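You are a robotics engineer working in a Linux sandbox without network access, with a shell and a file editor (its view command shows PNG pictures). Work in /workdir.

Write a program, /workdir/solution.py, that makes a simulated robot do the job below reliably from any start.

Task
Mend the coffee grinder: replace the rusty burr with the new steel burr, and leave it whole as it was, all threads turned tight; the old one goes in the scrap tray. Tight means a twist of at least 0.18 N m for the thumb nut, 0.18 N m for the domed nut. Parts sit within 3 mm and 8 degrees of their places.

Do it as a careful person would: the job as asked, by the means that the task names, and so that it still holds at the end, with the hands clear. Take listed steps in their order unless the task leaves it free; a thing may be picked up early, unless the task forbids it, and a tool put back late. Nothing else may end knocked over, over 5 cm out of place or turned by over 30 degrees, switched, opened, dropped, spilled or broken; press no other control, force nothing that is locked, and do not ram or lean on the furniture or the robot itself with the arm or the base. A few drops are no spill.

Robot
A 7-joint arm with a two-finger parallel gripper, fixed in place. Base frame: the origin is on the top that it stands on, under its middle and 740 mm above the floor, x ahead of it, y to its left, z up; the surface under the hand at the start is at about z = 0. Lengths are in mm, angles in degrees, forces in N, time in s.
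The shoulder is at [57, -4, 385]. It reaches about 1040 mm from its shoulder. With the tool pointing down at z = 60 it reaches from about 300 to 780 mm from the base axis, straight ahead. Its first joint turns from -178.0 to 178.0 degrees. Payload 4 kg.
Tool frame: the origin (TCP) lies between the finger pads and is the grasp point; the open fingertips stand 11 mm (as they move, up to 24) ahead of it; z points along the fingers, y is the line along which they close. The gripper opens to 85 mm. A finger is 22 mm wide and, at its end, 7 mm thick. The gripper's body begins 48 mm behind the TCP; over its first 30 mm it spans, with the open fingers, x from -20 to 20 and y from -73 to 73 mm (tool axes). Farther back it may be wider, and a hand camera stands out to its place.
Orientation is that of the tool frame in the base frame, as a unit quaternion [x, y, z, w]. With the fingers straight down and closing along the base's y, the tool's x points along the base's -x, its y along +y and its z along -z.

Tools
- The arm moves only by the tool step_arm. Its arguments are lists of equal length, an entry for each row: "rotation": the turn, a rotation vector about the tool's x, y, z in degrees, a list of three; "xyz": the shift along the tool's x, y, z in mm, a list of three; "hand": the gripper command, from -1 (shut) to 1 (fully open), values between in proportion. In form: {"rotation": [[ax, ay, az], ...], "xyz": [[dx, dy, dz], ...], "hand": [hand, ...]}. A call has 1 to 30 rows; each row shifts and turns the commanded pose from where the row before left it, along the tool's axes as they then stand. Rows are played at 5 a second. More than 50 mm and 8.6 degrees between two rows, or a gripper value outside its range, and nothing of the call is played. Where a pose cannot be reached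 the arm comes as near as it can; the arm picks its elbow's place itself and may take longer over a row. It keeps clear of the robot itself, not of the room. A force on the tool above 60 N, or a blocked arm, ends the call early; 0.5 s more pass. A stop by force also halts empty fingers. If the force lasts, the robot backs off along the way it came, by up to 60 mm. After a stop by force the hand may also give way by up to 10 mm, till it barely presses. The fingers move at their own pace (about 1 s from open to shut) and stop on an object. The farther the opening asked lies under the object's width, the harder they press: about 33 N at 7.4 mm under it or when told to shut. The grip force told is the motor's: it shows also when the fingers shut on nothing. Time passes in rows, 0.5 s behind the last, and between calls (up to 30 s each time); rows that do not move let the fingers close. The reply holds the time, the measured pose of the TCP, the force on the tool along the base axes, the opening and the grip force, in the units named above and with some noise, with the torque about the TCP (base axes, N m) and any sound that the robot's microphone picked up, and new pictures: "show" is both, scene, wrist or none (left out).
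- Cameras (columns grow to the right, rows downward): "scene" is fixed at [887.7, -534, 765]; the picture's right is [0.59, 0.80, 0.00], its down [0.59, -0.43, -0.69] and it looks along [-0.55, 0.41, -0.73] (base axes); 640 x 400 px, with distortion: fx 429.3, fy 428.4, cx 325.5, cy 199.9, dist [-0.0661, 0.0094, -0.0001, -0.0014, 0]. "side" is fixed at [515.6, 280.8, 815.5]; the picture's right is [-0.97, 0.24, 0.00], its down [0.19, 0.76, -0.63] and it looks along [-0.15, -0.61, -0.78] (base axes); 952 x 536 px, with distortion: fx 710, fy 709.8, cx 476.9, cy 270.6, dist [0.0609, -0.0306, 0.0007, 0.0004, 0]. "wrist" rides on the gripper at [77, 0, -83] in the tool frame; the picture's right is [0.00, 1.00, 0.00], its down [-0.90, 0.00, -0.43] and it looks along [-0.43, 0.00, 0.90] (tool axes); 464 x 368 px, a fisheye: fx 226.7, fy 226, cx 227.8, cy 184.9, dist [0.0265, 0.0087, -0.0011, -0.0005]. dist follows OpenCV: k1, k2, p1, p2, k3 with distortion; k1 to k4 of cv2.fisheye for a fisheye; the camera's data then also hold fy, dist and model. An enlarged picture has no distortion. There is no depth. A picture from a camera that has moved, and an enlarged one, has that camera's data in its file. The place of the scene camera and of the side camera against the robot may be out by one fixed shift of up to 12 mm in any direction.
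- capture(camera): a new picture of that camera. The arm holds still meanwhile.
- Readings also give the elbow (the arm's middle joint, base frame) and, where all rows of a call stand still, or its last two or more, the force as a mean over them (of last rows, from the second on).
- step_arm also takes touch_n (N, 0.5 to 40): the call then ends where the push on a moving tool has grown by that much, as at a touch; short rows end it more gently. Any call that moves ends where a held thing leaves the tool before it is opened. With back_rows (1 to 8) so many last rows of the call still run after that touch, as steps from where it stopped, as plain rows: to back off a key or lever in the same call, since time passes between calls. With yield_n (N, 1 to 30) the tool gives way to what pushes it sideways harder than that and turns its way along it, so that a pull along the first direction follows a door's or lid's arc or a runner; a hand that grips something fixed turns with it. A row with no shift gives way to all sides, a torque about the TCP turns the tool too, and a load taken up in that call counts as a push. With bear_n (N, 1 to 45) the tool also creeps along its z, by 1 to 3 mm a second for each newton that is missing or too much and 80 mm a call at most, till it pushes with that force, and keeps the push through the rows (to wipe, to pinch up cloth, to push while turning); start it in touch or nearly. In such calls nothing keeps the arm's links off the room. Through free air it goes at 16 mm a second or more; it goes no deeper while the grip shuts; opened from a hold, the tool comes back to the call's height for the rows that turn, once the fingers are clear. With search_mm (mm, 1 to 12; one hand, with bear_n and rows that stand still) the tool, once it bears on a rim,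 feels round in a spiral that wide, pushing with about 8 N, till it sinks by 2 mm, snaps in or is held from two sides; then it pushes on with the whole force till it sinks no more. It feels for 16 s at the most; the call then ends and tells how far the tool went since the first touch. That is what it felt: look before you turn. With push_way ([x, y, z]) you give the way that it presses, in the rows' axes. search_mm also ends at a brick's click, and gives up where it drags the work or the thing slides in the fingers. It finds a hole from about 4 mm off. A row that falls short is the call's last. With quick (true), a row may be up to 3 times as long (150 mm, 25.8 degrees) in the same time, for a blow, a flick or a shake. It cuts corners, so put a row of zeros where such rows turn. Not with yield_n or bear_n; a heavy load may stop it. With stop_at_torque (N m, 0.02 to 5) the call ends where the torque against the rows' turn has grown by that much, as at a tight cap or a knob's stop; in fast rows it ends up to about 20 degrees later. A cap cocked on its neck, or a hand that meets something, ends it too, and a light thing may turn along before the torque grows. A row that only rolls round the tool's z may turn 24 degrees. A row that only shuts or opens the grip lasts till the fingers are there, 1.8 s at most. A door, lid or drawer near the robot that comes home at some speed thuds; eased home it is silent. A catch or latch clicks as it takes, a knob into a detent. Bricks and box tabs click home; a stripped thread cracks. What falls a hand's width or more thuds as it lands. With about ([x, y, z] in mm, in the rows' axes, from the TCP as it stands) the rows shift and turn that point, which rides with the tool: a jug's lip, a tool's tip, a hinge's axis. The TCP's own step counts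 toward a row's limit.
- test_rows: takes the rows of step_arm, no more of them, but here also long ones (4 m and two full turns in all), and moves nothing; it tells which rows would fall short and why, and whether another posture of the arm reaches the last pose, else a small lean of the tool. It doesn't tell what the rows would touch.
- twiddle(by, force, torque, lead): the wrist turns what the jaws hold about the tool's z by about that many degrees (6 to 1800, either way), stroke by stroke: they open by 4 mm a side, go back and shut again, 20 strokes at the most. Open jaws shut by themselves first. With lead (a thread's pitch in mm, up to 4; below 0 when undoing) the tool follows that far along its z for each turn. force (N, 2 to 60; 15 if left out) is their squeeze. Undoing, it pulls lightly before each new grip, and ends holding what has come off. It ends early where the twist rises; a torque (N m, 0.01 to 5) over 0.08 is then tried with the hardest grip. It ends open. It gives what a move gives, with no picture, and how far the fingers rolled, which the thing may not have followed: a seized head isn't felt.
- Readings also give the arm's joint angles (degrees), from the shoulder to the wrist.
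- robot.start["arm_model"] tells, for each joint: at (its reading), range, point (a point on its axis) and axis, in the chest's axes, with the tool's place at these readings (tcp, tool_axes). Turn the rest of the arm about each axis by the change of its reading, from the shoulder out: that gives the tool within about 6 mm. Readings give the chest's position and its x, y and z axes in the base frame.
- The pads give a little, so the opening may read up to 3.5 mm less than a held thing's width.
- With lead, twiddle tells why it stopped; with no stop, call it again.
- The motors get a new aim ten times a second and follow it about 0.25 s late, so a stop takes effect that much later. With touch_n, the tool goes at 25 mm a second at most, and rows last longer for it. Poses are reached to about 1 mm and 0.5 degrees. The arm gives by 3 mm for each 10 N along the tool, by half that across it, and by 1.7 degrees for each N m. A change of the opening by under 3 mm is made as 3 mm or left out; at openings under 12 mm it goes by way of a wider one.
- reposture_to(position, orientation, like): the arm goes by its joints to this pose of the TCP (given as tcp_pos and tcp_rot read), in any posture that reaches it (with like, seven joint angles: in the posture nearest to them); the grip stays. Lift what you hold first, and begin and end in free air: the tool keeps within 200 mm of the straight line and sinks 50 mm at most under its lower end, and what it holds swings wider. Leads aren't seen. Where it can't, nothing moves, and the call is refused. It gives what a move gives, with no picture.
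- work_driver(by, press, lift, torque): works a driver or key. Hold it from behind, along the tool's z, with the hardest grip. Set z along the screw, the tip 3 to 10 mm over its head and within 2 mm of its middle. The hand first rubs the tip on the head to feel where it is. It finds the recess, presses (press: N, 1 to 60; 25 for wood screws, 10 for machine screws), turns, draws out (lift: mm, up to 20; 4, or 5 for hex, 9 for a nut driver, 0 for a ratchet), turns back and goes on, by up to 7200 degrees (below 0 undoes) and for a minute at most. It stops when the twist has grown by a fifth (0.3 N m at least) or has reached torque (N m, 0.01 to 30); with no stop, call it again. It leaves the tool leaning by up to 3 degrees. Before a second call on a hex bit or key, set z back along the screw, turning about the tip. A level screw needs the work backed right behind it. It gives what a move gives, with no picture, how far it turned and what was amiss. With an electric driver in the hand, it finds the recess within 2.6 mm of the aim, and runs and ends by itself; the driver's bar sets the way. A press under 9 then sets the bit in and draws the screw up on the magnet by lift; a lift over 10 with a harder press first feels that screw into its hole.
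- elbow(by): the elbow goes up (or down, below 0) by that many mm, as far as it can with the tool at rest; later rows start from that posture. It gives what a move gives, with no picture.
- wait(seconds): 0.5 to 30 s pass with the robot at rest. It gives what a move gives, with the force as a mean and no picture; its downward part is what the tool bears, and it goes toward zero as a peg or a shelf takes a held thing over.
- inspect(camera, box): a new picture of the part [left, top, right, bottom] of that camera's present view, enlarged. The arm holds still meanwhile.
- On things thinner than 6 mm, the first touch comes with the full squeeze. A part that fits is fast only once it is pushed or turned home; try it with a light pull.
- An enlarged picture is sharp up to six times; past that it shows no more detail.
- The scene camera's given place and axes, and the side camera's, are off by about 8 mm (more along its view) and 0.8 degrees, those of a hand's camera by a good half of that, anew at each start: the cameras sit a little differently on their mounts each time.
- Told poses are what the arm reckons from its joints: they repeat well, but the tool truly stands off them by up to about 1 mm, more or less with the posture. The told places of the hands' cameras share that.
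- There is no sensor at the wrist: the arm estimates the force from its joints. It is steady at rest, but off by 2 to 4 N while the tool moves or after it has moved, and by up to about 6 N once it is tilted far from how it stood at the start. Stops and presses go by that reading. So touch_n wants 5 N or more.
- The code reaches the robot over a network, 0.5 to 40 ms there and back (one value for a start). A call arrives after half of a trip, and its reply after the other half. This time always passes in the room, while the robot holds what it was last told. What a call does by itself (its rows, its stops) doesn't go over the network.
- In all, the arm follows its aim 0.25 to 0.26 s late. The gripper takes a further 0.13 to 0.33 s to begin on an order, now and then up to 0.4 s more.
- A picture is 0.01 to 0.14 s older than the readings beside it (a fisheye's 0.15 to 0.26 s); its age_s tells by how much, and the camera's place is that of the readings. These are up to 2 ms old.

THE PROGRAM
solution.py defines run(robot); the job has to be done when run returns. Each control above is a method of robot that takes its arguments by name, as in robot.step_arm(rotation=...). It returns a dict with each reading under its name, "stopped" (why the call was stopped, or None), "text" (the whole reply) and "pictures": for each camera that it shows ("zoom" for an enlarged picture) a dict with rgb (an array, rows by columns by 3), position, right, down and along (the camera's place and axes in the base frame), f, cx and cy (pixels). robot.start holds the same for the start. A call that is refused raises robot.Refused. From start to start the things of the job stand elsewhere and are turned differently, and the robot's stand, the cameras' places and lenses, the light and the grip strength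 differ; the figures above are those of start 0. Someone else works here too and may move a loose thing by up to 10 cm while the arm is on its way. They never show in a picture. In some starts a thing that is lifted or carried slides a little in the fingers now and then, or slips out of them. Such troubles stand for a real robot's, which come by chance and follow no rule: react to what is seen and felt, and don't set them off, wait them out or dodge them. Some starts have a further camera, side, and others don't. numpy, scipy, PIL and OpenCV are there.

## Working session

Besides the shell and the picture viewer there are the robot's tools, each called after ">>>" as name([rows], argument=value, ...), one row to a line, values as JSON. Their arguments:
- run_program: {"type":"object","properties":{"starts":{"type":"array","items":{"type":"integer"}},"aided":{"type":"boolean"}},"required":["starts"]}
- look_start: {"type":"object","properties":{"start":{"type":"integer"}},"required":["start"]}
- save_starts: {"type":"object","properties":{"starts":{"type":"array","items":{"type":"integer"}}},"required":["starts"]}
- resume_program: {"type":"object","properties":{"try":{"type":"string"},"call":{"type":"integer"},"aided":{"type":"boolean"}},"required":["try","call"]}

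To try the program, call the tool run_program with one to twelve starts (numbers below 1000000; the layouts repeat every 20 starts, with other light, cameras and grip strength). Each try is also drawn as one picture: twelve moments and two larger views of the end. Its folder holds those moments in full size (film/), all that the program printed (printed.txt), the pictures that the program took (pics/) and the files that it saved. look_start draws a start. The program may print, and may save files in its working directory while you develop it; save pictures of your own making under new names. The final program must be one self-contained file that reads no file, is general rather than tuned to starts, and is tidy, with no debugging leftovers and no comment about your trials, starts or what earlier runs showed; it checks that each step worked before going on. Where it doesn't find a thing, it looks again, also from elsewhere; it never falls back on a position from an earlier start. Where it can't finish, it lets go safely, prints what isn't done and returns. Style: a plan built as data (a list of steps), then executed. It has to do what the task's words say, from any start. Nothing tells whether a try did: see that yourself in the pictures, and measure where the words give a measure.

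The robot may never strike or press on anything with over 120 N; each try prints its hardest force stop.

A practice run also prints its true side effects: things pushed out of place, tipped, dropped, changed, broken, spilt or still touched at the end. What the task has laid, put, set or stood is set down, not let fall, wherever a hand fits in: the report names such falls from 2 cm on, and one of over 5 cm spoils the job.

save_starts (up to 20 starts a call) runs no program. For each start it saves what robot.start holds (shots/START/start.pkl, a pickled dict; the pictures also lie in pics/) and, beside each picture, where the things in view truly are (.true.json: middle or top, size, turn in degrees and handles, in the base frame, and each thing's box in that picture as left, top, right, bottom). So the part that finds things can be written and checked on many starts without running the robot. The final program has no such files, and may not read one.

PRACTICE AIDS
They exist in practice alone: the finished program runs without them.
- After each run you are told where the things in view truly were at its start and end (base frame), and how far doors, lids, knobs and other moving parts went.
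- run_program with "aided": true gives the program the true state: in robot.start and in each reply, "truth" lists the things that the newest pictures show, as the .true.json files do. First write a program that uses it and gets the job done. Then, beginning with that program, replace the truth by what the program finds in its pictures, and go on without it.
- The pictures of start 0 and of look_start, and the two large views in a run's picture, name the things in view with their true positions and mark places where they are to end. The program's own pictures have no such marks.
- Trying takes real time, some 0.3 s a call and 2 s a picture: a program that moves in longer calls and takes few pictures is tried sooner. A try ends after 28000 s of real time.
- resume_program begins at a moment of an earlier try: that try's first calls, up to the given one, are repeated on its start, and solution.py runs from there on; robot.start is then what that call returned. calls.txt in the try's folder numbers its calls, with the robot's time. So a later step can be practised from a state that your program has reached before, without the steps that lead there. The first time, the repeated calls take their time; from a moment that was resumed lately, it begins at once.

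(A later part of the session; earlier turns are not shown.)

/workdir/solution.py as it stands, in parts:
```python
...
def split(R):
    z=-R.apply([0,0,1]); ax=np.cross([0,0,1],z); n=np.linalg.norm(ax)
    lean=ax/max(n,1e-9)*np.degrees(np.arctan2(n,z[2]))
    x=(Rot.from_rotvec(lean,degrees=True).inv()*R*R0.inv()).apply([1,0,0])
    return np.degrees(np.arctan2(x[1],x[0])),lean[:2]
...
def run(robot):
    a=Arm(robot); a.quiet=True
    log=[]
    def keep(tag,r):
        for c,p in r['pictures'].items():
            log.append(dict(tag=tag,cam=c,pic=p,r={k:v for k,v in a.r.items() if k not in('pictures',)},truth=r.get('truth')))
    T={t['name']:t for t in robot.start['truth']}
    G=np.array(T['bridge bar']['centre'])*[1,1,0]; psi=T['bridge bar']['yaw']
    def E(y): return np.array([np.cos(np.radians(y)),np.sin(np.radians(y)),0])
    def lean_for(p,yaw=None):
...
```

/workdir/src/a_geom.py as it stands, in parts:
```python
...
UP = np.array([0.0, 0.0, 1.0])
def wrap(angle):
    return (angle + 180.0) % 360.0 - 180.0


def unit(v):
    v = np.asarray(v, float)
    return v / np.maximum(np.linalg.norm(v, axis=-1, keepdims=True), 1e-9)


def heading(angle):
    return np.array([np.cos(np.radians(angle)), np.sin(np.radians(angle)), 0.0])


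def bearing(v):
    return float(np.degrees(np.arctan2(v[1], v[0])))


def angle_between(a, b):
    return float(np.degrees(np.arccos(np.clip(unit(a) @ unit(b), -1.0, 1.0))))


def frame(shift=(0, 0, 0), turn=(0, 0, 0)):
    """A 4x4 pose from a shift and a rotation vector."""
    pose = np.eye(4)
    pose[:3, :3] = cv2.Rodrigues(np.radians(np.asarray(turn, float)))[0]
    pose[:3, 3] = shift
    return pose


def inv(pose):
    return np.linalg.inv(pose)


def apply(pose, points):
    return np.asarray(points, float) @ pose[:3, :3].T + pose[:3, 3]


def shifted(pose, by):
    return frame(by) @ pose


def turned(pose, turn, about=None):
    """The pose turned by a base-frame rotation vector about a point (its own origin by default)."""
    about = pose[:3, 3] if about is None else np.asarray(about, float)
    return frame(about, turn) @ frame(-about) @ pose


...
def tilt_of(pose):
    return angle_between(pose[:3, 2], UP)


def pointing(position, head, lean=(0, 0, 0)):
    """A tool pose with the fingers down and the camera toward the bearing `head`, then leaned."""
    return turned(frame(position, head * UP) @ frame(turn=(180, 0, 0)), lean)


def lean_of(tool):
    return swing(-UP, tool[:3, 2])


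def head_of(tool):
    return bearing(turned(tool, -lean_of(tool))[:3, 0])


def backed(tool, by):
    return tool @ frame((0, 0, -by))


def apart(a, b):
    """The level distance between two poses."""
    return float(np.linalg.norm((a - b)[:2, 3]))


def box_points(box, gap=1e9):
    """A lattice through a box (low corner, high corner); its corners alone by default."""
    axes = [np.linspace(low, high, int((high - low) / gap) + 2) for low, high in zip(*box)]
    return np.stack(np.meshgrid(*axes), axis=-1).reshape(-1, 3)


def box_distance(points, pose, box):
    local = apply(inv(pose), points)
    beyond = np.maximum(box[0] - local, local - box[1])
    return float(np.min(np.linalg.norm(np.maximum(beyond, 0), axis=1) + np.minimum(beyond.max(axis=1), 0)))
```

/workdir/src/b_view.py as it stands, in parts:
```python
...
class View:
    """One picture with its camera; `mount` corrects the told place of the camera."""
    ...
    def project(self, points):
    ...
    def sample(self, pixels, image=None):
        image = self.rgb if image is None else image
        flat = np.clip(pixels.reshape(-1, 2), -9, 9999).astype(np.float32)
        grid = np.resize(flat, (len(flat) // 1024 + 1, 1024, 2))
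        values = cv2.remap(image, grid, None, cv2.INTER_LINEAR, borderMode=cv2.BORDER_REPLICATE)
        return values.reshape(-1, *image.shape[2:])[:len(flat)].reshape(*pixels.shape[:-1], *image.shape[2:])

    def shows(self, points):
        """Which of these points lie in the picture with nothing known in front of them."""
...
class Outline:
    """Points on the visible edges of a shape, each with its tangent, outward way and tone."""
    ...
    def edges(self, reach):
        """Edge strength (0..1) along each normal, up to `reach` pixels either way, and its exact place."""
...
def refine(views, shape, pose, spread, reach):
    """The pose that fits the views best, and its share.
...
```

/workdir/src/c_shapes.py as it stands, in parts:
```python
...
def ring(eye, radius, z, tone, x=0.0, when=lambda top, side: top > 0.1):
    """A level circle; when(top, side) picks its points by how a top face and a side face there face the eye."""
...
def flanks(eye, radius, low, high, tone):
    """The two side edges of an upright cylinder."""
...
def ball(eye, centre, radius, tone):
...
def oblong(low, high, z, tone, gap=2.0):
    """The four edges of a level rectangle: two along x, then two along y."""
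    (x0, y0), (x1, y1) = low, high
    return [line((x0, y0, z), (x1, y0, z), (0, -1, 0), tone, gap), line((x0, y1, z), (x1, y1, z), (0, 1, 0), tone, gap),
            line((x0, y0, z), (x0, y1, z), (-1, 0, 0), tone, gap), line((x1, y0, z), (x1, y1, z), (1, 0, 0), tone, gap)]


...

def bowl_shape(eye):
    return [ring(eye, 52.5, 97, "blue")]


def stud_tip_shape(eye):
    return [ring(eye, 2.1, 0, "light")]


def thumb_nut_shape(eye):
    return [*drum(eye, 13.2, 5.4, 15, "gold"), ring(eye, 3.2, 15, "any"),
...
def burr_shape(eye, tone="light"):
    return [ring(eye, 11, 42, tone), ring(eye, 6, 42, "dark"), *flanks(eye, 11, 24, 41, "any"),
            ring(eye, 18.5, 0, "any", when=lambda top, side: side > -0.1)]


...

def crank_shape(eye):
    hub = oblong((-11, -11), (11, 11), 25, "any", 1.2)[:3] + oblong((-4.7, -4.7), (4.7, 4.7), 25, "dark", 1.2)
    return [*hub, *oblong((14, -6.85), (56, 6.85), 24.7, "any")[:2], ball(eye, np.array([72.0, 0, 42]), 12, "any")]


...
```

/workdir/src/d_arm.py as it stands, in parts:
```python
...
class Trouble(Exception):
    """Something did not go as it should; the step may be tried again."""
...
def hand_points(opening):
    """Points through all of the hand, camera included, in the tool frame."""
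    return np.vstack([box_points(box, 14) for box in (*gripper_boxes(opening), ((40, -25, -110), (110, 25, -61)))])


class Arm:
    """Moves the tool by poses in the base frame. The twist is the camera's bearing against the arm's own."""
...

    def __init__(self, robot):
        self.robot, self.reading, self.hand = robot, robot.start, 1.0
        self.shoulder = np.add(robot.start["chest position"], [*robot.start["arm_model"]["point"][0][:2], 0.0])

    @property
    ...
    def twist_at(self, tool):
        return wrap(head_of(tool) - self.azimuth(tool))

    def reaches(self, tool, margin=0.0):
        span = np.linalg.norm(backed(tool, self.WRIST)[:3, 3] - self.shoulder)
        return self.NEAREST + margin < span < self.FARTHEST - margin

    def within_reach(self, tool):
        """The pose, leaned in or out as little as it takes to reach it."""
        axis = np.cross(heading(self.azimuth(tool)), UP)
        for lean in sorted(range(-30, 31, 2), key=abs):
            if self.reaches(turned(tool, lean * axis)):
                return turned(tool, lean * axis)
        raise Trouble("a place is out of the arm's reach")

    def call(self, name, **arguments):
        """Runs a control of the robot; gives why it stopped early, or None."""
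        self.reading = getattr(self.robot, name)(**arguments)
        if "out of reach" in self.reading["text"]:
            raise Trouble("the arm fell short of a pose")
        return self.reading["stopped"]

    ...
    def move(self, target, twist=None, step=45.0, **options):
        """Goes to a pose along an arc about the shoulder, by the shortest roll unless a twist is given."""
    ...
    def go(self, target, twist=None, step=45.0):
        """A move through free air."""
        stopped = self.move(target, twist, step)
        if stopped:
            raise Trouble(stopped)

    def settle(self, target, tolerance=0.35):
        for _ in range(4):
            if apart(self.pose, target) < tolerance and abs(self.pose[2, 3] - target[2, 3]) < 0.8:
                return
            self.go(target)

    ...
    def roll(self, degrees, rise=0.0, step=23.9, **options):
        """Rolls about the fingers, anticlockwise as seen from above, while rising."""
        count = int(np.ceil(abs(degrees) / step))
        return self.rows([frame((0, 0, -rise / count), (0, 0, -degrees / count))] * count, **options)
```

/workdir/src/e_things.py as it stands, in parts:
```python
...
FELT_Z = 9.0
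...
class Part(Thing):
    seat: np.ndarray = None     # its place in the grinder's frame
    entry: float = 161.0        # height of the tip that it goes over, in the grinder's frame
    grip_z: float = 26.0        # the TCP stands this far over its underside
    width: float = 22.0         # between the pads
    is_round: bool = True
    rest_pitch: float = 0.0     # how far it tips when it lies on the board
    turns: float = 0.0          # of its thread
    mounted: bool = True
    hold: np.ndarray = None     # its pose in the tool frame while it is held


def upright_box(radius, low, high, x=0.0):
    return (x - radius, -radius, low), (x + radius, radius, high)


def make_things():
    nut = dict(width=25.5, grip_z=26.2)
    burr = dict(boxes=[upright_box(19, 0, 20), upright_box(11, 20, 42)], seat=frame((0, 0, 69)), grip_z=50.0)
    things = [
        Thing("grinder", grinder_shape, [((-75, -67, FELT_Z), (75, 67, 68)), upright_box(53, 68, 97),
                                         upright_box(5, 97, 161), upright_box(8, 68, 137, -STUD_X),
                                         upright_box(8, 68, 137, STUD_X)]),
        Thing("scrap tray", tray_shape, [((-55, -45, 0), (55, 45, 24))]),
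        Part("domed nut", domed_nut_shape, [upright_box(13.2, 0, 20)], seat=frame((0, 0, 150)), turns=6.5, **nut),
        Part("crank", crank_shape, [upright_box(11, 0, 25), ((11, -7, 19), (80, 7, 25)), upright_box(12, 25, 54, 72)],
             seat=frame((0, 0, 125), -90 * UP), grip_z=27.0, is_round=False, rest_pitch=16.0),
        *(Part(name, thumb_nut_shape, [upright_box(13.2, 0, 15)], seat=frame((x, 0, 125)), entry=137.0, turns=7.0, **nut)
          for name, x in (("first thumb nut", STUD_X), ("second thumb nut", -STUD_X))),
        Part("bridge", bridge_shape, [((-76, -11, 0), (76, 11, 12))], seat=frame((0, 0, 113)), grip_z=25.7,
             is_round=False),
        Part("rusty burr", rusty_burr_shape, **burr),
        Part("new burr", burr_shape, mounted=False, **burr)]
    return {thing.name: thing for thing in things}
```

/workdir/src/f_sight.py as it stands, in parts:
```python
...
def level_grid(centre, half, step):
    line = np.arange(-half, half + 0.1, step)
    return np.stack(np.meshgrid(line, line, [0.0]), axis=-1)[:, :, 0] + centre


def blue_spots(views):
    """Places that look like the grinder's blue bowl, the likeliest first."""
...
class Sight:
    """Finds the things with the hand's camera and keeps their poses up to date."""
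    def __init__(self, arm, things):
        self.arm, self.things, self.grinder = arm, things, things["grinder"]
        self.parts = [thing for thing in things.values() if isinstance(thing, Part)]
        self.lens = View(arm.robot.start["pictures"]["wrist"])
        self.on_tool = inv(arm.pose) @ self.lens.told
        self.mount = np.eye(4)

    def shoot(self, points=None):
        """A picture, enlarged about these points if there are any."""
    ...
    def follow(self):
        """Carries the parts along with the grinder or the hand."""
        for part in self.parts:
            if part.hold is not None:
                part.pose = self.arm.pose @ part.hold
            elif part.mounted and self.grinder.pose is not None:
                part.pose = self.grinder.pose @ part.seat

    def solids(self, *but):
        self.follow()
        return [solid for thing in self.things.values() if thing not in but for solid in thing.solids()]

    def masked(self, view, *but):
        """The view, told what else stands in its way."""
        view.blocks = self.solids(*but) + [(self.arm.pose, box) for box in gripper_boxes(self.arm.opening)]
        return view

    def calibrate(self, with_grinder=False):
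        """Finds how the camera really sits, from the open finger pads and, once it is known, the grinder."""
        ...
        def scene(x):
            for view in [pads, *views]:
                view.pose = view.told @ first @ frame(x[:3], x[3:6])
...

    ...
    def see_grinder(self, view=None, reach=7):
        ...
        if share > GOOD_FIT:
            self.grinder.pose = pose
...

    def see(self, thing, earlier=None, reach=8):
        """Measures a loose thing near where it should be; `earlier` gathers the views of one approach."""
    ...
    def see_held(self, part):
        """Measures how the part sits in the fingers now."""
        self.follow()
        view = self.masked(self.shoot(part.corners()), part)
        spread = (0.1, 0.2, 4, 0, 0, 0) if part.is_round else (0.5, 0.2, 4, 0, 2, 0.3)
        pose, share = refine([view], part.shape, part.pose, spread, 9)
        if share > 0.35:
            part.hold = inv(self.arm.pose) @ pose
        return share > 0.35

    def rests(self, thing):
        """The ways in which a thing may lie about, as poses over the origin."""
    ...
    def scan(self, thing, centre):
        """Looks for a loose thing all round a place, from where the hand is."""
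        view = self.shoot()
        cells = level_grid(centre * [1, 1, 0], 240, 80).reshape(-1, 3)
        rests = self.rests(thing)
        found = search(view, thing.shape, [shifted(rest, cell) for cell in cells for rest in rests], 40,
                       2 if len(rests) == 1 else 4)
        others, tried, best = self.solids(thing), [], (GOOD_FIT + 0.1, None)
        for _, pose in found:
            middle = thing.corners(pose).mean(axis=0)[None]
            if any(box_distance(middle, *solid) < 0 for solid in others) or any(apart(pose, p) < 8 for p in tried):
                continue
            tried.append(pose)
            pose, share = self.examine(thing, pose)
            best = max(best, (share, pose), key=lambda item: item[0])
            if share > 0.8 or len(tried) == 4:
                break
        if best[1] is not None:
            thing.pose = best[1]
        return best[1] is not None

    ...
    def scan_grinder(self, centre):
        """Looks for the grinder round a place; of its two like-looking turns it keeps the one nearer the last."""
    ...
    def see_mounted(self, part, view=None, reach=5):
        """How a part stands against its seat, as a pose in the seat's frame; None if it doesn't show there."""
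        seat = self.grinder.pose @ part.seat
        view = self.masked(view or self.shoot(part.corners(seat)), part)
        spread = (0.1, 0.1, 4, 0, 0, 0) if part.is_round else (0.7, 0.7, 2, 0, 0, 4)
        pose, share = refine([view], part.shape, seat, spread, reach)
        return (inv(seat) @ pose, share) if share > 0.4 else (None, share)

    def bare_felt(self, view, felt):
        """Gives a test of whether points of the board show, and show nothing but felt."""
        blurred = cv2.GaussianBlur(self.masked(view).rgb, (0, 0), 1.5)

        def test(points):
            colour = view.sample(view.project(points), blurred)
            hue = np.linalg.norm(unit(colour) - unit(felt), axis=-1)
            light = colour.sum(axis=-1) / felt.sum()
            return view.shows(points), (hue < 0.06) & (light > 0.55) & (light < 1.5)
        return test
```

View /workdir/v/a.png

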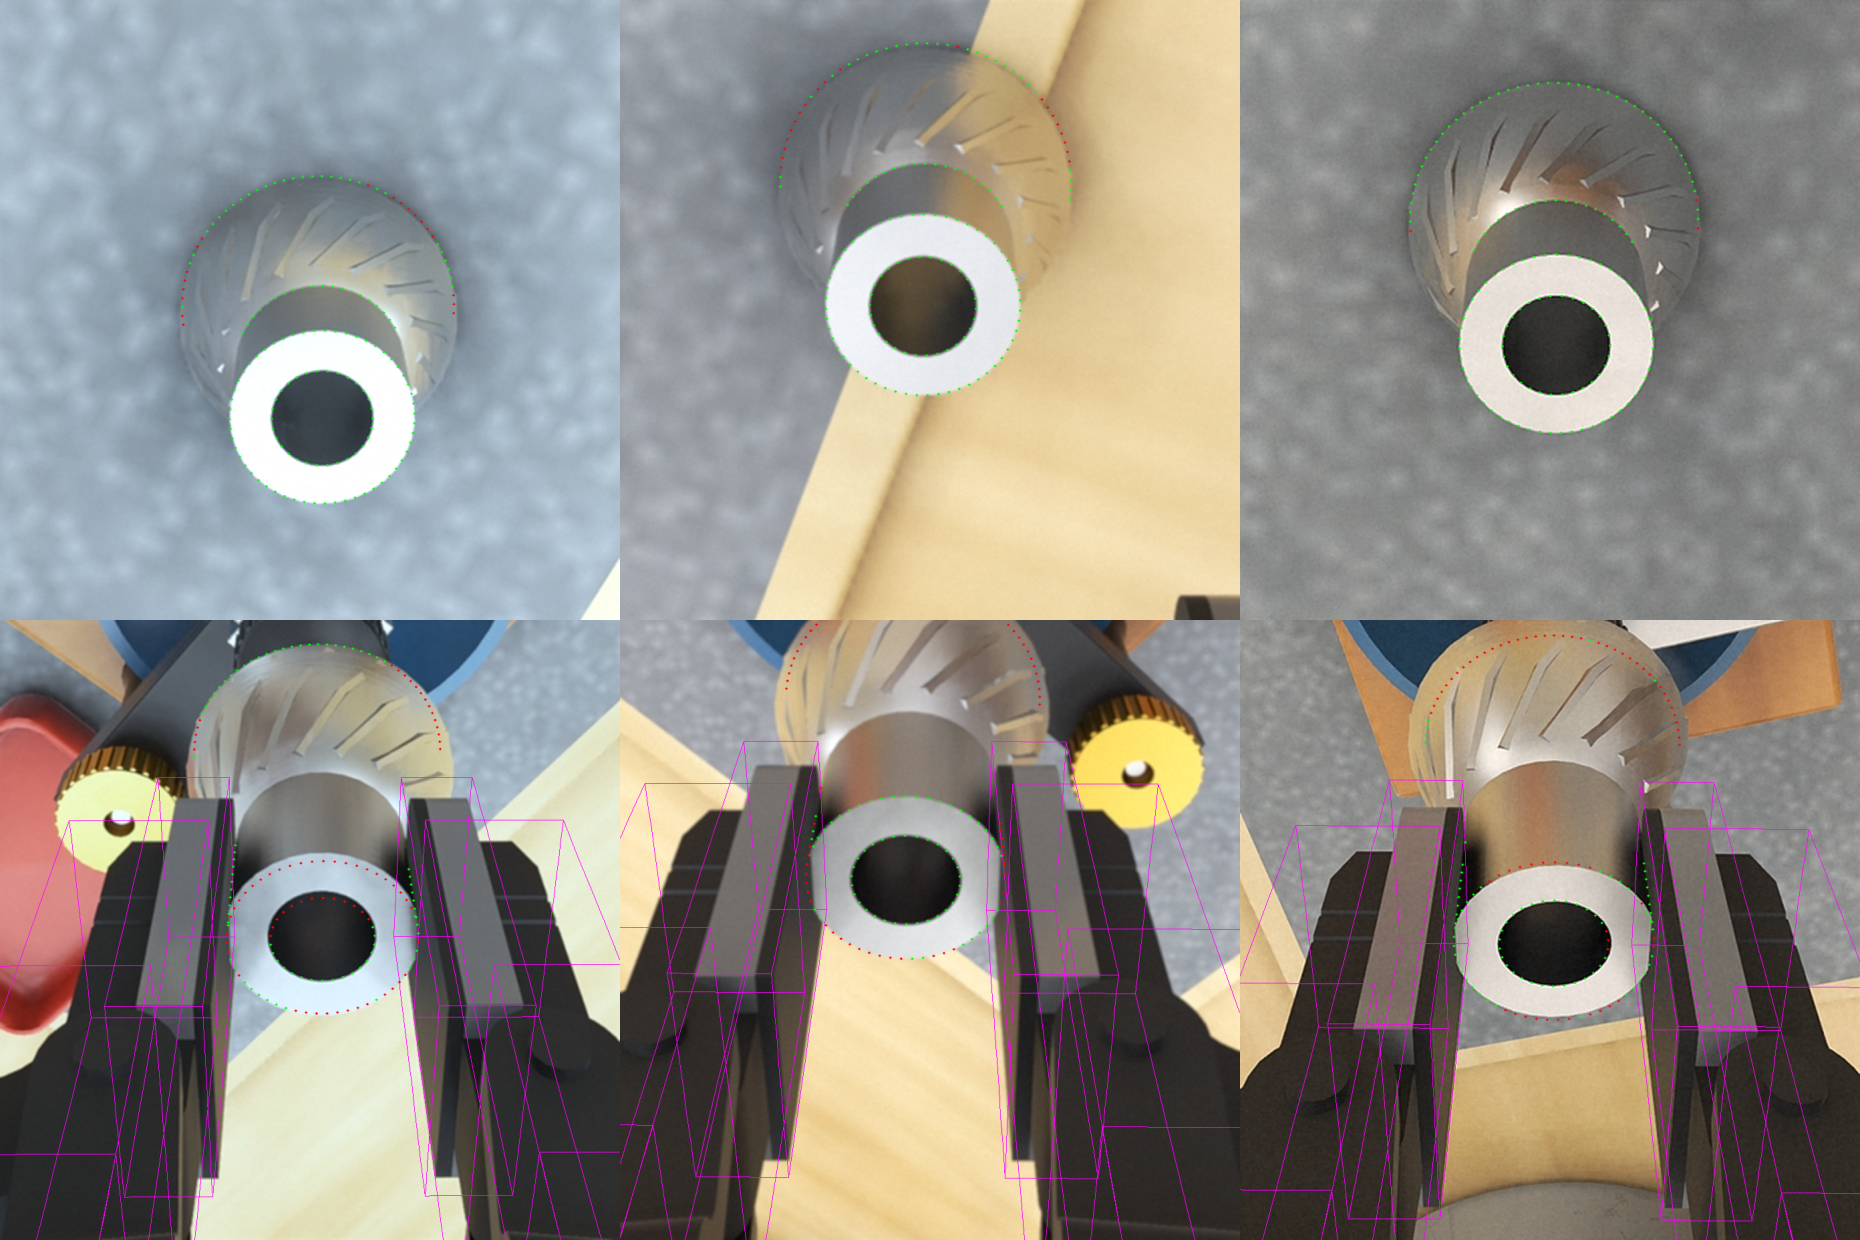

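```bash
cd /workdir; python3 - <<'E'
def sub(f,a,b):
    s=open(f).read(); assert a in s,(f,a); open(f,'w').write(s.replace(a,b))
sub('src/c_shapes.py','''    return [ring(eye, 11, 42, tone), ring(eye, 6, 42, "dark"), *flanks(eye, 11, 24, 41, "any"),
            ring(eye, 18.5, 0, "any", when=lambda top, side: side > -0.1)]''','''    return [ring(eye, 11.05, 42, tone), ring(eye, 6.1, 42, "dark"),
            ring(eye, 11.05, 23, "any", when=lambda top, side: side > 0.1),
            ring(eye, 19.6, 0.3, "any", when=lambda top, side: side > -0.1)]''')
sub('src/c_shapes.py','''def bowl_shape(eye):
    return [ring(eye, 52.5, 97, "blue")]


def stud_tip_shape(eye):
    return [ring(eye, 2.1, 0, "light")]


''','')
sub('src/a_geom.py','''    return float(np.min(np.linalg.norm(np.maximum(beyond, 0), axis=1) + np.minimum(beyond.max(axis=1), 0)))
''','''    return np.linalg.norm(np.maximum(beyond, 0), axis=-1) + np.minimum(beyond.max(axis=-1), 0)


def gap_to(points, solids):
    """Each point's distance from the nearest of these (pose, box) solids; below 0 inside."""
    return np.min([box_distance(points, pose, box) for pose, box in solids], axis=0)
''')
sub('src/f_sight.py','''            middle = thing.corners(pose).mean(axis=0)[None]
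            if any(box_distance(middle, *solid) < 0 for solid in others) or any(apart(pose, p) < 8 for p in tried):''','''            if gap_to(thing.corners(pose).mean(axis=0), others) < 0 or any(apart(pose, p) < 8 for p in tried):''')
sub('src/f_sight.py','''        spread = (0.1, 0.2, 4, 0, 0, 0) if part.is_round else (0.5, 0.2, 4, 0, 2, 0.3)
        pose, share = refine([view], part.shape, part.pose, spread, 9)''','''        spread = (0.1, 0.2, 4, 0, 0, 0) if part.turns else (1.0, 0.2, 4, 0, 2, 0 if part.is_round else 0.3)
        pose, share = refine([view], part.shape, part.pose, spread, 9)''')
s=open('src/f_sight.py').read()
s=s[:s.index("    def bare_felt")]+'''    def felt_test(self):
        """Takes a picture; gives a test of which points of the board show in it, and which look like bare felt."""
        view = self.masked(self.shoot())
        blurred = cv2.GaussianBlur(view.rgb, (0, 0), 1.2)
        around = apply(self.grinder.pose, [r * heading(a) + FELT_Z * UP for r in (115, 135) for a in range(0, 360, 5)])
        felt = np.median(view.sample(view.project(around), blurred), axis=0)

        def test(points):
            colour = view.sample(view.project(points), blurred)
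            hue = np.linalg.norm(unit(colour) - unit(felt), axis=-1)
            light = colour.sum(axis=-1) / felt.sum()
            return view.shows(points), (hue < 0.06) & (light > 0.55) & (light < 1.5)
        return test


'''
open('src/f_sight.py','w').write(s)
sub('src/e_things.py','upright_box(19, 0, 20), upright_box(11, 20, 42)','upright_box(19.6, 0, 23), upright_box(11, 23, 42)')
E
cat > src/g_hand.py <<'E'
# ---------------------------------------------------------------- taking, carrying and setting down

READY = 38.0            # the opening with which the fingers go round a part
MOST_TWIST = 165.0
HAND = hand_points(READY + 4)


class Handler:
    """Takes, carries and sets down the parts, with a look before each contact."""

    def __init__(self, robot):
        self.arm = Arm(robot)
        self.things = make_things()
        self.sight = Sight(self.arm, self.things)
        self.grinder, self.tray = self.things["grinder"], self.things["scrap tray"]

    @property
    def held(self):
        return next((part for part in self.sight.parts if part.hold is not None), None)

    def check_hold(self):
        part = self.held
        if part and self.arm.opening < part.width - 6:
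            part.pose, part.hold = frame(part.pose[:3, 3] * [1, 1, 0] + FELT_Z * UP), None
            raise Trouble(f"the {part.name} slipped out of the fingers")

    def clear_height(self, tool):
        """The TCP height at which the hand and its load pass over everything."""
        hanging = apply(tool, HAND) if self.held is None else np.vstack(
            [apply(tool, HAND), self.held.corners(tool @ self.held.hold)])
        tops = [apply(pose, box_points(box))[:, 2].max() for pose, box in self.sight.solids(self.held)]
        return max([170.0, *tops]) + 12 + tool[2, 3] - hanging[:, 2].min()

    def over(self, tool, height=0.0):
        return shifted(tool, (max(self.clear_height(tool), height, tool[2, 3]) - tool[2, 3]) * UP)

    def rise(self):
        if self.arm.pose[2, 3] < self.clear_height(self.arm.pose) - 3:
            self.arm.go(self.arm.within_reach(self.over(self.arm.pose)), step=25)

    def travel(self, tool, height=0.0):
        """Goes up, and across to high above this pose."""
        self.rise()
        target = self.arm.within_reach(self.over(tool, height))
        self.arm.go(target, self.arm.twist_at(target))
        if abs(self.arm.reading["joint angles"][2]) > 60:
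            self.arm.call("elbow", by=200)

    def look_down_on(self, place, height=290.0):
        """Brings the camera over a place, with the tool on the robot's side of it where there is room."""
        pose = frame(place * [1, 1, 0])
        head = self.arm.azimuth(pose)
        self.travel(pointing(pose[:3, 3] - 40 * heading(head), head), height)

    def find(self, thing):
        """Looks for a thing where it was last seen, then from several places over the board."""
        last = (self.grinder if thing.pose is None else thing).pose[:3, 3].copy()
        ways = [self.arm.azimuth(self.grinder.pose) + turn for turn in (180, 90, -90, 0)]
        for place in [last] + [self.grinder.pose[:3, 3] + 150 * heading(way) for way in ways]:
            self.look_down_on(place)
            if thing is self.grinder:
                if self.sight.scan_grinder(place * [1, 1, 0] + last[2] * UP):
                    return
            elif self.sight.scan(thing, place):
                return
        raise Trouble(f"the {thing.name} is nowhere to be seen")

    def room(self, tool, *but):
        """How far the hand in this pose keeps from all other things, and its body from the board."""
        points = apply(tool, HAND)
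        return min(gap_to(points, self.sight.solids(*but)).min(), points[HAND[:, 2] < -20, 2].min() - FELT_Z)

    def grip_pose(self, part, spin=0.0, pitch=0.0):
        """The tool round a part: spun about the part's hole and pitched about the middle of the pads."""
        pivot = part.grip_z - 16 + 11 * np.sin(np.radians(abs(pitch)))
        return backed(part.pose @ frame(pivot * UP, spin * UP) @ frame(turn=(0, pitch, 0)) @ frame(turn=(180, 0, 0)), 16)

    def choose_grip(self, part):
        """The spin and pitch with which the hand best reaches a part and gets by its neighbours."""
        options = []
        for spin in range(0, 360, 15 if part.is_round else 180):
            for pitch in sorted(range(-28, 29, 4), key=abs):
                tool = self.grip_pose(part, spin, pitch)
                if self.arm.reaches(tool) and self.arm.reaches(backed(tool, 45)):
                    twists = [self.arm.twist_at(tool)]
                    cost = 2.0 * abs(pitch) + abs(twists[0]) / 20 + 5.0 * (part.rest_pitch > 0 and spin > 0) * 4
                    if not part.is_round:
                        twists.append(self.arm.twist_at(self.grinder.pose @ part.seat @ inv(part.pose) @ tool))
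                    room = 20.0 if part.mounted else self.room(tool, part)
                    if room > 1 and np.abs(twists).max() < MOST_TWIST:
                        options.append((cost + 2.0 * max(18 - room, 0), spin, pitch))
                        break
        if not options:
            raise Trouble(f"the hand can't get at the {part.name}")
        return min(options)[1:]

    def close_on(self, part, spin=0.0):
        """Shuts the fingers on a part; they centre it and square it to the pads."""
        self.arm.grip(0)
        if abs(self.arm.opening - part.width + 0.7) > 3.5:
            self.arm.grip(READY)
            raise Trouble(f"the fingers did not close on the {part.name}")
        hold = inv(self.arm.pose) @ part.pose @ frame(turn=spin * UP * part.is_round)
        across = frame(turn=(180, 0, 0)) @ frame(turn=180 * UP * (hold[0, 0] < 0))
        pitch = np.degrees(np.arctan2(-hold[0, 2], -hold[2, 2]))
        part.hold, part.mounted = frame(hold[:3, 3] * [1, 0, 1], (0, pitch, 0)) @ across, False

    def reach_down(self, tool):
        """The last stretch round a part, ready to stop at a touch."""
        if self.arm.move(tool, step=5, touch_n=9):
            self.arm.go(backed(self.arm.pose, 30))
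            raise Trouble("the fingers met something on their way down")

    def pick(self, part):
        """Takes a part that lies loose."""
        for _ in range(6):
            if part.pose is None:
                self.find(part)
            grip, planned, views = self.choose_grip(part), part.pose, []
            self.travel(backed(self.grip_pose(part, *grip), 45))
            self.arm.grip(READY)
            if not self.sight.see(part, views):
                self.find(part)
                continue
            if apart(part.pose, planned) > 12:
                continue
            self.arm.go(backed(self.grip_pose(part, *grip), 45))
            if not self.sight.see(part, views, reach=4):
                continue
            self.arm.go(backed(self.grip_pose(part, *grip), part.boxes[0][1][2] + 8))
            self.reach_down(self.grip_pose(part, *grip))
            if self.sight.see(part, views, reach=4):
                self.arm.settle(self.grip_pose(part, *grip))
                self.close_on(part, grip[0])
                self.arm.go(shifted(self.arm.pose, 20 * UP), step=10)
                return
            self.arm.go(backed(self.arm.pose, 45))
        raise Trouble(f"the {part.name} could not be taken")

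    def parking_poses(self, part, test):
        """Poses on bare felt for the held part that leave room for the hand, the best first."""
        others = self.sight.solids(part)
        spots = level_grid(self.grinder.pose[:3, 3] * [1, 1, 0], 255, 15).reshape(-1, 3)
        options = []
        for yaw in range(0, 360, 20):
            rest = turned(self.sight.rests(part)[0], yaw * UP)
            outline = self.footprint(part, rest)
            shown, bare = test(outline + spots[:, None])
            gaps = gap_to(outline + spots[:, None] + 12 * UP, others).min(axis=1)
            for spot, gap in zip(spots[(shown & bare).all(axis=1)], gaps[(shown & bare).all(axis=1)]):
                tool = shifted(rest, spot) @ inv(part.hold)
                twist = abs(self.arm.twist_at(tool))
                if gap > 3 and twist < 140 and self.arm.reaches(tool, 12):
                    cost = apart(tool, self.grinder.pose) + 0.4 * twist + 8 * max(24 - gap, 0)
                    options.append((cost, shifted(rest, spot), tool))
        options.sort(key=lambda option: option[0])
        return (pose for _, pose, tool in options if self.room(tool, part) > 20)

    def footprint(self, part, pose):
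        """Points on the board under a part and a margin round it."""
        corners = part.corners(np.eye(4))
        low, high = corners.min(axis=0) * [1, 1, 0] - [12, 12, 0], corners.max(axis=0) * [1, 1, 0] + [12, 12, 0]
        points = apply(pose, np.unique(box_points((low, high), 11), axis=0))
        return points * [1, 1, 0] + (self.grinder.pose[2, 3] + FELT_Z) * UP

    def park(self, part):
        """Sets the held part down on a free place of the board."""
        self.rise()
        pose = None
        for attempt in range(6):
            test = self.sight.felt_test()
            if pose is not None:
                shown, bare = test(self.footprint(part, pose))
                if np.mean(shown & ~bare) < 0.05:
                    return self.set_down(part, pose)
            pose = next(self.parking_poses(part, test), None)
            if pose is None:
                centre = self.grinder.pose[:3, 3]
                self.travel(pointing(centre, self.arm.azimuth(self.grinder.pose) + 140 - 100 * (attempt % 3)), 280)
            else:
                self.travel(pose @ inv(part.hold))
        raise Trouble(f"there is no free place for the {part.name}")

    def set_down(self, part, pose):
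        """Lowers the held part from high over this pose until it stands, and lets go."""
        self.arm.go(self.arm.within_reach(shifted(pose @ inv(part.hold), 45 * UP)))
        self.sight.see_held(part)
        tool = self.arm.within_reach(pose @ inv(part.hold))
        self.arm.go(shifted(tool, 11 * UP), step=20)
        if not self.arm.move(shifted(tool, -14 * UP), step=1.5, touch_n=6):
            raise Trouble(f"the {part.name} found nothing to stand on")
        self.let_go(part)
        part.pose = shifted(pose, (part.pose - pose)[:3, 3] * [1, 1, 0])
        self.arm.go(backed(self.arm.pose, 45), step=15)
        if not self.sight.see(part):
            self.find(part)

    def let_go(self, part):
        self.sight.follow()
        part.hold = None
        self.arm.grip(READY)


E
python3 - <<'E'
def sub(f,a,b):
    s=open(f).read(); assert a in s,(f,a); open(f,'w').write(s.replace(a,b))
f='/workdir/src/d_arm.py'
sub(f,'''        self.robot, self.reading, self.hand = robot, robot.start, 1.0
''','''        self.robot, self.reading, self.hand = robot, robot.start, 1.0
        self.after_call = after_call
''')
sub(f,"def __init__(self, robot):","def __init__(self, robot, after_call):")
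sub(f,'''        if "out of reach" in''','''        self.after_call()
        if "out of reach" in''')
f='/workdir/src/g_hand.py'
sub(f,"Arm(robot)","Arm(robot, self.check_hold)")
sub(f,'''            part.pose, part.hold = frame(part.pose[:3, 3] * [1, 1, 0] + FELT_Z * UP), None
''','''            part.pose, part.hold = frame((self.arm.pose @ part.hold)[:3, 3] * [1, 1, 0] + FELT_Z * UP), None
''')
E
cat > src/h_job.py <<'E'
# ---------------------------------------------------------------- the steps

STROKE = 300.0
PITCH = 1.0


class Job(Handler):
    def survey(self):
        """Finds the grinder, how the camera sits, and the loose things."""
        self.arm.grip(85)
        self.sight.calibrate()
        fixed = [View(picture) for picture in self.arm.robot.start["pictures"].values()]
        for spot in self.places_to_look(blue_spots(fixed)):
            self.look_down_on(spot)
            if any(self.sight.scan_grinder(near) for near in blue_spots([self.sight.shoot()])[:1]):
                break
        else:
            raise Trouble("the grinder is nowhere to be seen")
        for turn in (0, 60, -60):
            self.travel(pointing(self.grinder.pose[:3, 3], self.arm.azimuth(self.grinder.pose) + turn), 220)
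            if self.sight.see_grinder() and self.sight.calibrate(with_grinder=True):
                break
        else:
            raise Trouble("the hand's camera could not be calibrated")
        self.note_crank()
        self.find(self.tray)
        self.find(self.things["new burr"])

    def places_to_look(self, likely):
        return likely + [self.arm.shoulder * [1, 1, 0] + 480 * heading(way) for way in (0, -45, 45, -90, 90, -135, 135)]

    def note_crank(self):
        """Notes which way the crank points, so that it goes back as it was."""
        crank = self.things["crank"]
        view = self.sight.shoot(apply(self.grinder.pose, box_points(upright_box(85, 150, 180))))
        seats = [turned(crank.seat, quarter * UP) for quarter in (0, 90, 180, 270)]
        shares = [refine([view], crank_arm_shape, self.grinder.pose @ seat, (1, 1, 1, 0, 0, 4), 6)[1] for seat in seats]
        crank.seat = seats[int(np.argmax(shares))]

    def locate_grinder(self):
        """Measures the grinder from where the hand is; if it has been moved away, finds it and tells so."""
        if self.sight.see_grinder():
            return True
        self.find(self.grinder)
        return False

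    def reach_mounted(self, part, twist=None):
        """Brings the open fingers round a part on the grinder; a nut is met at this twist."""
        for _ in range(4):
            self.sight.follow()
            spin = self.choose_grip(part)[0] if twist is None else self.spin_for(part, twist)
            self.travel(self.grip_pose(part, spin))
            self.arm.grip(READY)
            if not self.locate_grinder():
                continue
            self.arm.go(backed(self.grip_pose(part, spin), 32))
            if self.sight.see_grinder(reach=4):
                self.reach_down(self.grip_pose(part, spin))
                return spin
        raise Trouble(f"the {part.name} could not be reached")

    def spin_for(self, part, twist):
        return self.arm.azimuth(part.pose) + twist - bearing(part.pose[:3, 0])

    def round_nut(self, nut, twist):
        """Opens, rolls back and centres the fingers on a nut; gives how far it stands over its seat."""
        self.arm.grip(READY)
        if abs(twist - self.arm.twist) > 3:
            self.arm.roll(twist - self.arm.twist)
        if not self.sight.see_grinder(reach=5):
            raise Trouble("the grinder has moved")
        offset, _ = self.sight.see_mounted(nut)
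        if offset is None:
            raise Trouble(f"the {nut.name} is not on its thread")
        nut.raised = offset[2, 3]
        self.sight.follow()
        self.arm.settle(self.grip_pose(nut, self.spin_for(nut, twist)), 0.5)

    def unscrew(self, nut):
        """Turns a nut until it is past its thread, and ends gripping it."""
        self.reach_mounted(nut, -STROKE / 2)
        for stroke in range(16):
            self.round_nut(nut, -STROKE / 2)
            self.arm.grip(0)
            if stroke * STROKE / 360 > nut.turns + 0.2 and nut.raised > nut.turns * PITCH - 2:
                return
            self.arm.roll(STROKE, PITCH * STROKE / 360)
        raise Trouble(f"the {nut.name} does not come loose")

    def lift_off(self, part):
        """Takes a part off the grinder."""
        if part.turns:
            self.unscrew(part)
            spin = head_of(self.arm.pose) - bearing(part.pose[:3, 0])
        else:
            spin = self.reach_mounted(part)
            if self.sight.see_grinder(reach=3):
                self.arm.settle(self.grip_pose(part, spin))
        self.close_on(part, spin)
        free = part.entry - part.seat[2, 3] + 8
        if self.arm.move(shifted(self.arm.pose, free * UP), step=4, touch_n=12):
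            raise Trouble(f"the {part.name} sticks")

    def take_off(self, part):
        if part.mounted:
            self.lift_off(part)
        if self.held is part:
            self.park(part)

    def scrap(self, part):
        """Moves a part from the grinder into the scrap tray."""
        if part.mounted:
            self.lift_off(part)
        elif self.held is not part:
            self.pick(part)
        for _ in range(4):
            planned = self.tray.pose
            pose = self.place_in_tray(part)
            self.travel(pose @ inv(part.hold))
            if not self.sight.see(self.tray):
                self.find(self.tray)
            elif apart(self.tray.pose, planned) < 6:
                self.set_down(part, pose)
                break
        if not self.in_tray(part):
            raise Trouble(f"the {part.name} is not in the tray")

    def place_in_tray(self, part):
        options = []
        for x, y, yaw in np.ndindex(3, 3, 18):
            pose = self.tray.pose @ frame((16 * (x - 1), 9 * (y - 1), 4), 20 * yaw * UP)
            tool = pose @ inv(part.hold)
            lean = angle_between(tool[:3, 2], self.arm.within_reach(tool)[:3, 2])
            cost = (apart(pose, self.tray.pose) / 4 + 2 * lean + abs(self.arm.twist_at(tool)) / 15
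                    + 2 * max(20 - self.room(tool, part, self.tray), 0))
            options.append((cost, pose))
        return min(options, key=lambda option: option[0])[1]

    def in_tray(self, part):
        return part.hold is None and np.all(np.abs(apply(inv(self.tray.pose), part.pose[:3, 3])) < (42, 32, 25))

    def tool_over_seat(self, part, above, head):
        """The tool pose that holds the part this far over its seat; a round part is turned to this bearing."""
        pose = self.grinder.pose @ part.seat @ frame(above * UP)
        tool = pose @ inv(part.hold)
        return turned(tool, (head - head_of(tool)) * UP * part.is_round, pose[:3, 3])

    def choose_head(self, part):
        azimuth = self.arm.azimuth(self.grinder.pose @ part.seat)
        for twist in sorted(range(-160, 161, 20), key=abs):
            if all(self.arm.reaches(self.tool_over_seat(part, above, azimuth + twist)) for above in (0, 100)):
                return azimuth + twist
        return azimuth

    def slide_on(self, part):
        """Lowers the held part over its spindle or stud, and lets go once it is down."""
        entry = part.entry - part.seat[2, 3]
        home = part.turns * PITCH
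        for _ in range(8):
            head = self.choose_head(part)
            if apart(self.arm.pose, self.tool_over_seat(part, 0, head)) > 8:
                self.travel(self.tool_over_seat(part, entry + 14, head))
                if not self.locate_grinder():
                    continue
            for above in (14, 7, 3):
                self.arm.go(self.tool_over_seat(part, entry + above, head), step=12)
                if above > 3:
                    self.sight.see_held(part)
                    self.sight.see_grinder(reach=4)
            self.arm.settle(self.tool_over_seat(part, entry + 3, head), 0.3)
            self.arm.move(shifted(self.arm.pose, (home - entry - 7) * UP), step=1.5 if part.turns else 2.5, touch_n=6)
            self.sight.see_held(part)
            self.sight.follow()
            part.raised = (inv(self.grinder.pose @ part.seat) @ part.pose)[2, 3]
            if part.raised < home + 2.2:
                self.let_go(part)
                part.mounted = True
                return
            self.arm.go(shifted(self.arm.pose, (entry + 14 - part.raised) * UP), step=6)
        raise Trouble(f"the {part.name} does not go on")

    def put_on(self, part):
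        if not part.mounted:
            if self.held is not part:
                self.pick(part)
            self.slide_on(part)
        if part.turns:
            self.screw_tight(part)


E
python3 - <<'E'
def sub(f,a,b):
    s=open(f).read(); assert a in s,(f,a); open(f,'w').write(s.replace(a,b))
sub('/workdir/src/c_shapes.py','''def crank_shape(eye):
    hub = oblong((-11, -11), (11, 11), 25, "any", 1.2)[:3] + oblong((-4.7, -4.7), (4.7, 4.7), 25, "dark", 1.2)
    return [*hub, *oblong((14, -6.85), (56, 6.85), 24.7, "any")[:2], ball(eye, np.array([72.0, 0, 42]), 12, "any")]
''','''def crank_arm_shape(eye):
    return [*oblong((14, -6.85), (56, 6.85), 24.7, "any")[:2], ball(eye, np.array([72.0, 0, 42]), 12, "any")]


def crank_shape(eye):
    return [*crank_arm_shape(eye), *oblong((-11, -11), (11, 11), 25, "any", 1.2)[:3],
            *oblong((-4.7, -4.7), (4.7, 4.7), 25, "dark", 1.2)]
''')
sub('/workdir/src/e_things.py','''    mounted: bool = True
''','''    mounted: bool = True
    raised: float = 0.0         # how far it stands over its seat while it is mounted
''')
sub('/workdir/src/f_sight.py',"part.pose = self.grinder.pose @ part.seat\n","part.pose = self.grinder.pose @ part.seat @ frame(part.raised * UP)\n")
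sub('/workdir/src/f_sight.py',"refine([view], part.shape, seat, spread, reach)","refine([view], part.shape, seat @ frame(part.raised * UP), spread, reach)")
E
cat > dev/wrap.py <<'E'
# ---- development logging (not in the final program)
import pickle, sys, time as _time, traceback
_LOG = open('log.txt', 'w'); _N = [0, 0]; _JOB = [None]
def log(*a):
    _LOG.write(' '.join(str(x) for x in a).replace(', ', ',') + '\n'); _LOG.flush()
def _r(v, n=2): return np.round(np.asarray(v, float), n).tolist()
def _where():
    f = sys._getframe(2); names = []
    while f:
        n = f.f_code.co_name
        if n not in ('call', 'rows', 'move', 'run', '<module>', '_fit', 'refine', '<listcomp>', '<genexpr>', 'inner', 'execute') and f.f_globals is globals(): names.append(n)
        f = f.f_back
    return '<'.join(names[:3])
_KNOWN = ("joints allow a turn about the tool's z of", 'mean force', 'time_s', 'tcp_pos', 'tcp_rot', 'contact_force', 'torque', 'opening', 'gripper_force', 'joint angles', 'elbow', 'chest position', 'chest axes')
class Spy:
    def __init__(s, robot, start=None):
        s._robot = robot; s.start = start or robot.start; s.Refused = robot.Refused; s.truth = s.start.get('truth')
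    def __getattr__(s, name):
        def inner(**kw):
            r = getattr(s._robot, name)(**kw); _N[0] += 1
            if r.get('truth'): s.truth = r['truth']
            if name not in ('inspect', 'capture') and 'tcp_pos' in r:
                T = frame(r['tcp_pos'], Rot.from_quat(r['tcp_rot']).as_rotvec(degrees=True))
                extra = [l[:200] for l in r['text'].split('\n') if l.split(':')[0] not in _KNOWN]
                opts = {k: v for k, v in kw.items() if k not in ('rotation', 'xyz', 'hand')}
                q = r['joint angles']
                log(_N[0], f"t={r['time_s']}", _where(), name if name != 'step_arm' else f"n={len(kw['xyz'])}", opts or '', f"p={r['tcp_pos']} h={head_of(T):.1f} l={_r(lean_of(T)[:2],1)} F={r['contact_force']} T={r['torque'][2]} o={r['opening']} q={q[2]},{q[6]}", extra or '')
            return r
        return inner
_fit0 = fit
def _fit(scene, spread, reach, rounds=7):
    x, share = _fit0(scene, spread, reach, rounds)
    items = scene(x); v = items[-1][0]; _N[1] += 1
    name = items[-1][1].__name__.replace('_shape', '')
    P = items[-1][2]; extra = ''
    j = _JOB[0]
    if j is not None and 'see_held' in _where(): extra = f"hold={_r((inv(j.arm.pose) @ P)[:3, 3])}"
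    log(f"   fit#{_N[1]}", _where(), name, f"v={len(items)} q={share:.2f} x={_r([a for a, b in zip(x, spread) if b > 0.002])} at={_r(P[:3, 3])} yaw={bearing(P[:3,0]):.1f} tilt={tilt_of(P):.1f}", extra)
    im = cv2.resize(v.rgb[..., ::-1].astype(np.uint8), None, fx=1.5, fy=1.5, interpolation=cv2.INTER_CUBIC)
    for vv, shape, pose in items:
        if vv is v:
            o = Outline(shape, v, pose)
            if len(o.points):
                st, pl = o.edges(3)
                for p, g in zip(o.pixels, np.max(st * (np.abs(pl) < 1.3), axis=1) > 0.12):
                    q = ((p + 0.5) * 1.5 - 0.5) * 16
                    cv2.circle(im, (int(q[0]), int(q[1])), 22, (0, 255, 0) if g else (0, 0, 255), -1, cv2.LINE_AA, 4)
    cv2.putText(im, f"{_N[1]} {name} {share:.2f}", (5, 28), 0, 0.9, (255, 0, 255), 2)
    _FITS[_N[1]] = cv2.imencode('.jpg', im, [cv2.IMWRITE_JPEG_QUALITY, 80])[1]
    return x, share
_FITS = {}
fit = _fit
def dump(): pickle.dump(_FITS, open('fits.pkl', 'wb'))
def state(job):
    return dict(mount=job.sight.mount.tolist(), on_tool=job.sight.on_tool.tolist(), hand=job.arm.hand, things={n: {k: (v.tolist() if isinstance(v, np.ndarray) else v) for k, v in vars(t).items() if k not in ('shape', 'boxes', 'name')} for n, t in job.things.items()})
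E
cat > build.py <<'E'
import sys,glob,pickle,numpy as np
src=''.join(open(f).read() for f in sorted(glob.glob('/workdir/src/*.py'))).rstrip()+'\n'
if len(sys.argv)>1:
    src+='\n\n'+open('/workdir/dev/wrap.py').read()
    for f in sys.argv[1:]: src+='\n'+open(f'/workdir/dev/{f}.py').read()
open('/workdir/solution.py','w').write(src)
compile(src,'solution.py','exec')
E
cat > dev/e5.py <<'E'
def run(robot):
    spy=Spy(robot); job=Job(spy); _JOB[0]=job; T=job.things
    try:
        job.survey()
        for n in ('domed nut','crank','first thumb nut','second thumb nut','bridge'):
            log('== off',n); job.take_off(T[n])
        log('== scrap'); job.scrap(T['rusty burr'])
        for n in ('new burr','bridge'):
            log('== on',n); job.put_on(T[n])
        log('== nut'); job.pick(T['first thumb nut']); job.slide_on(T['first thumb nut'])
    except Exception:
        log(traceback.format_exc()); print(traceback.format_exc()[-600:])
    print(_N, job.arm.reading['time_s']); pickle.dump(state(job),open('state.pkl','wb')); dump()
E
cat > dev/e5a.py <<'E'
def run(robot):
    spy=Spy(robot); job=Job(spy); _JOB[0]=job; T=job.things
    try:
        job.survey()
        for n in ('scrap tray','new burr','grinder'): print(n,_r(T[n].pose[:3,3],1),round(bearing(T[n].pose[:3,0]),1),round(tilt_of(T[n].pose),1))
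        b=T['new burr']
        job.pick(b); job.park(b)
    except Exception:
        log(traceback.format_exc()); print(traceback.format_exc()[-600:])
    print(_N, job.arm.reading['time_s']); pickle.dump(state(job),open('state.pkl','wb')); dump()
E
python3 build.py e5a && python3 -m pyflakes solution.py 2>&1 | head
```

```text
python3.13: No module named pyflakes
```

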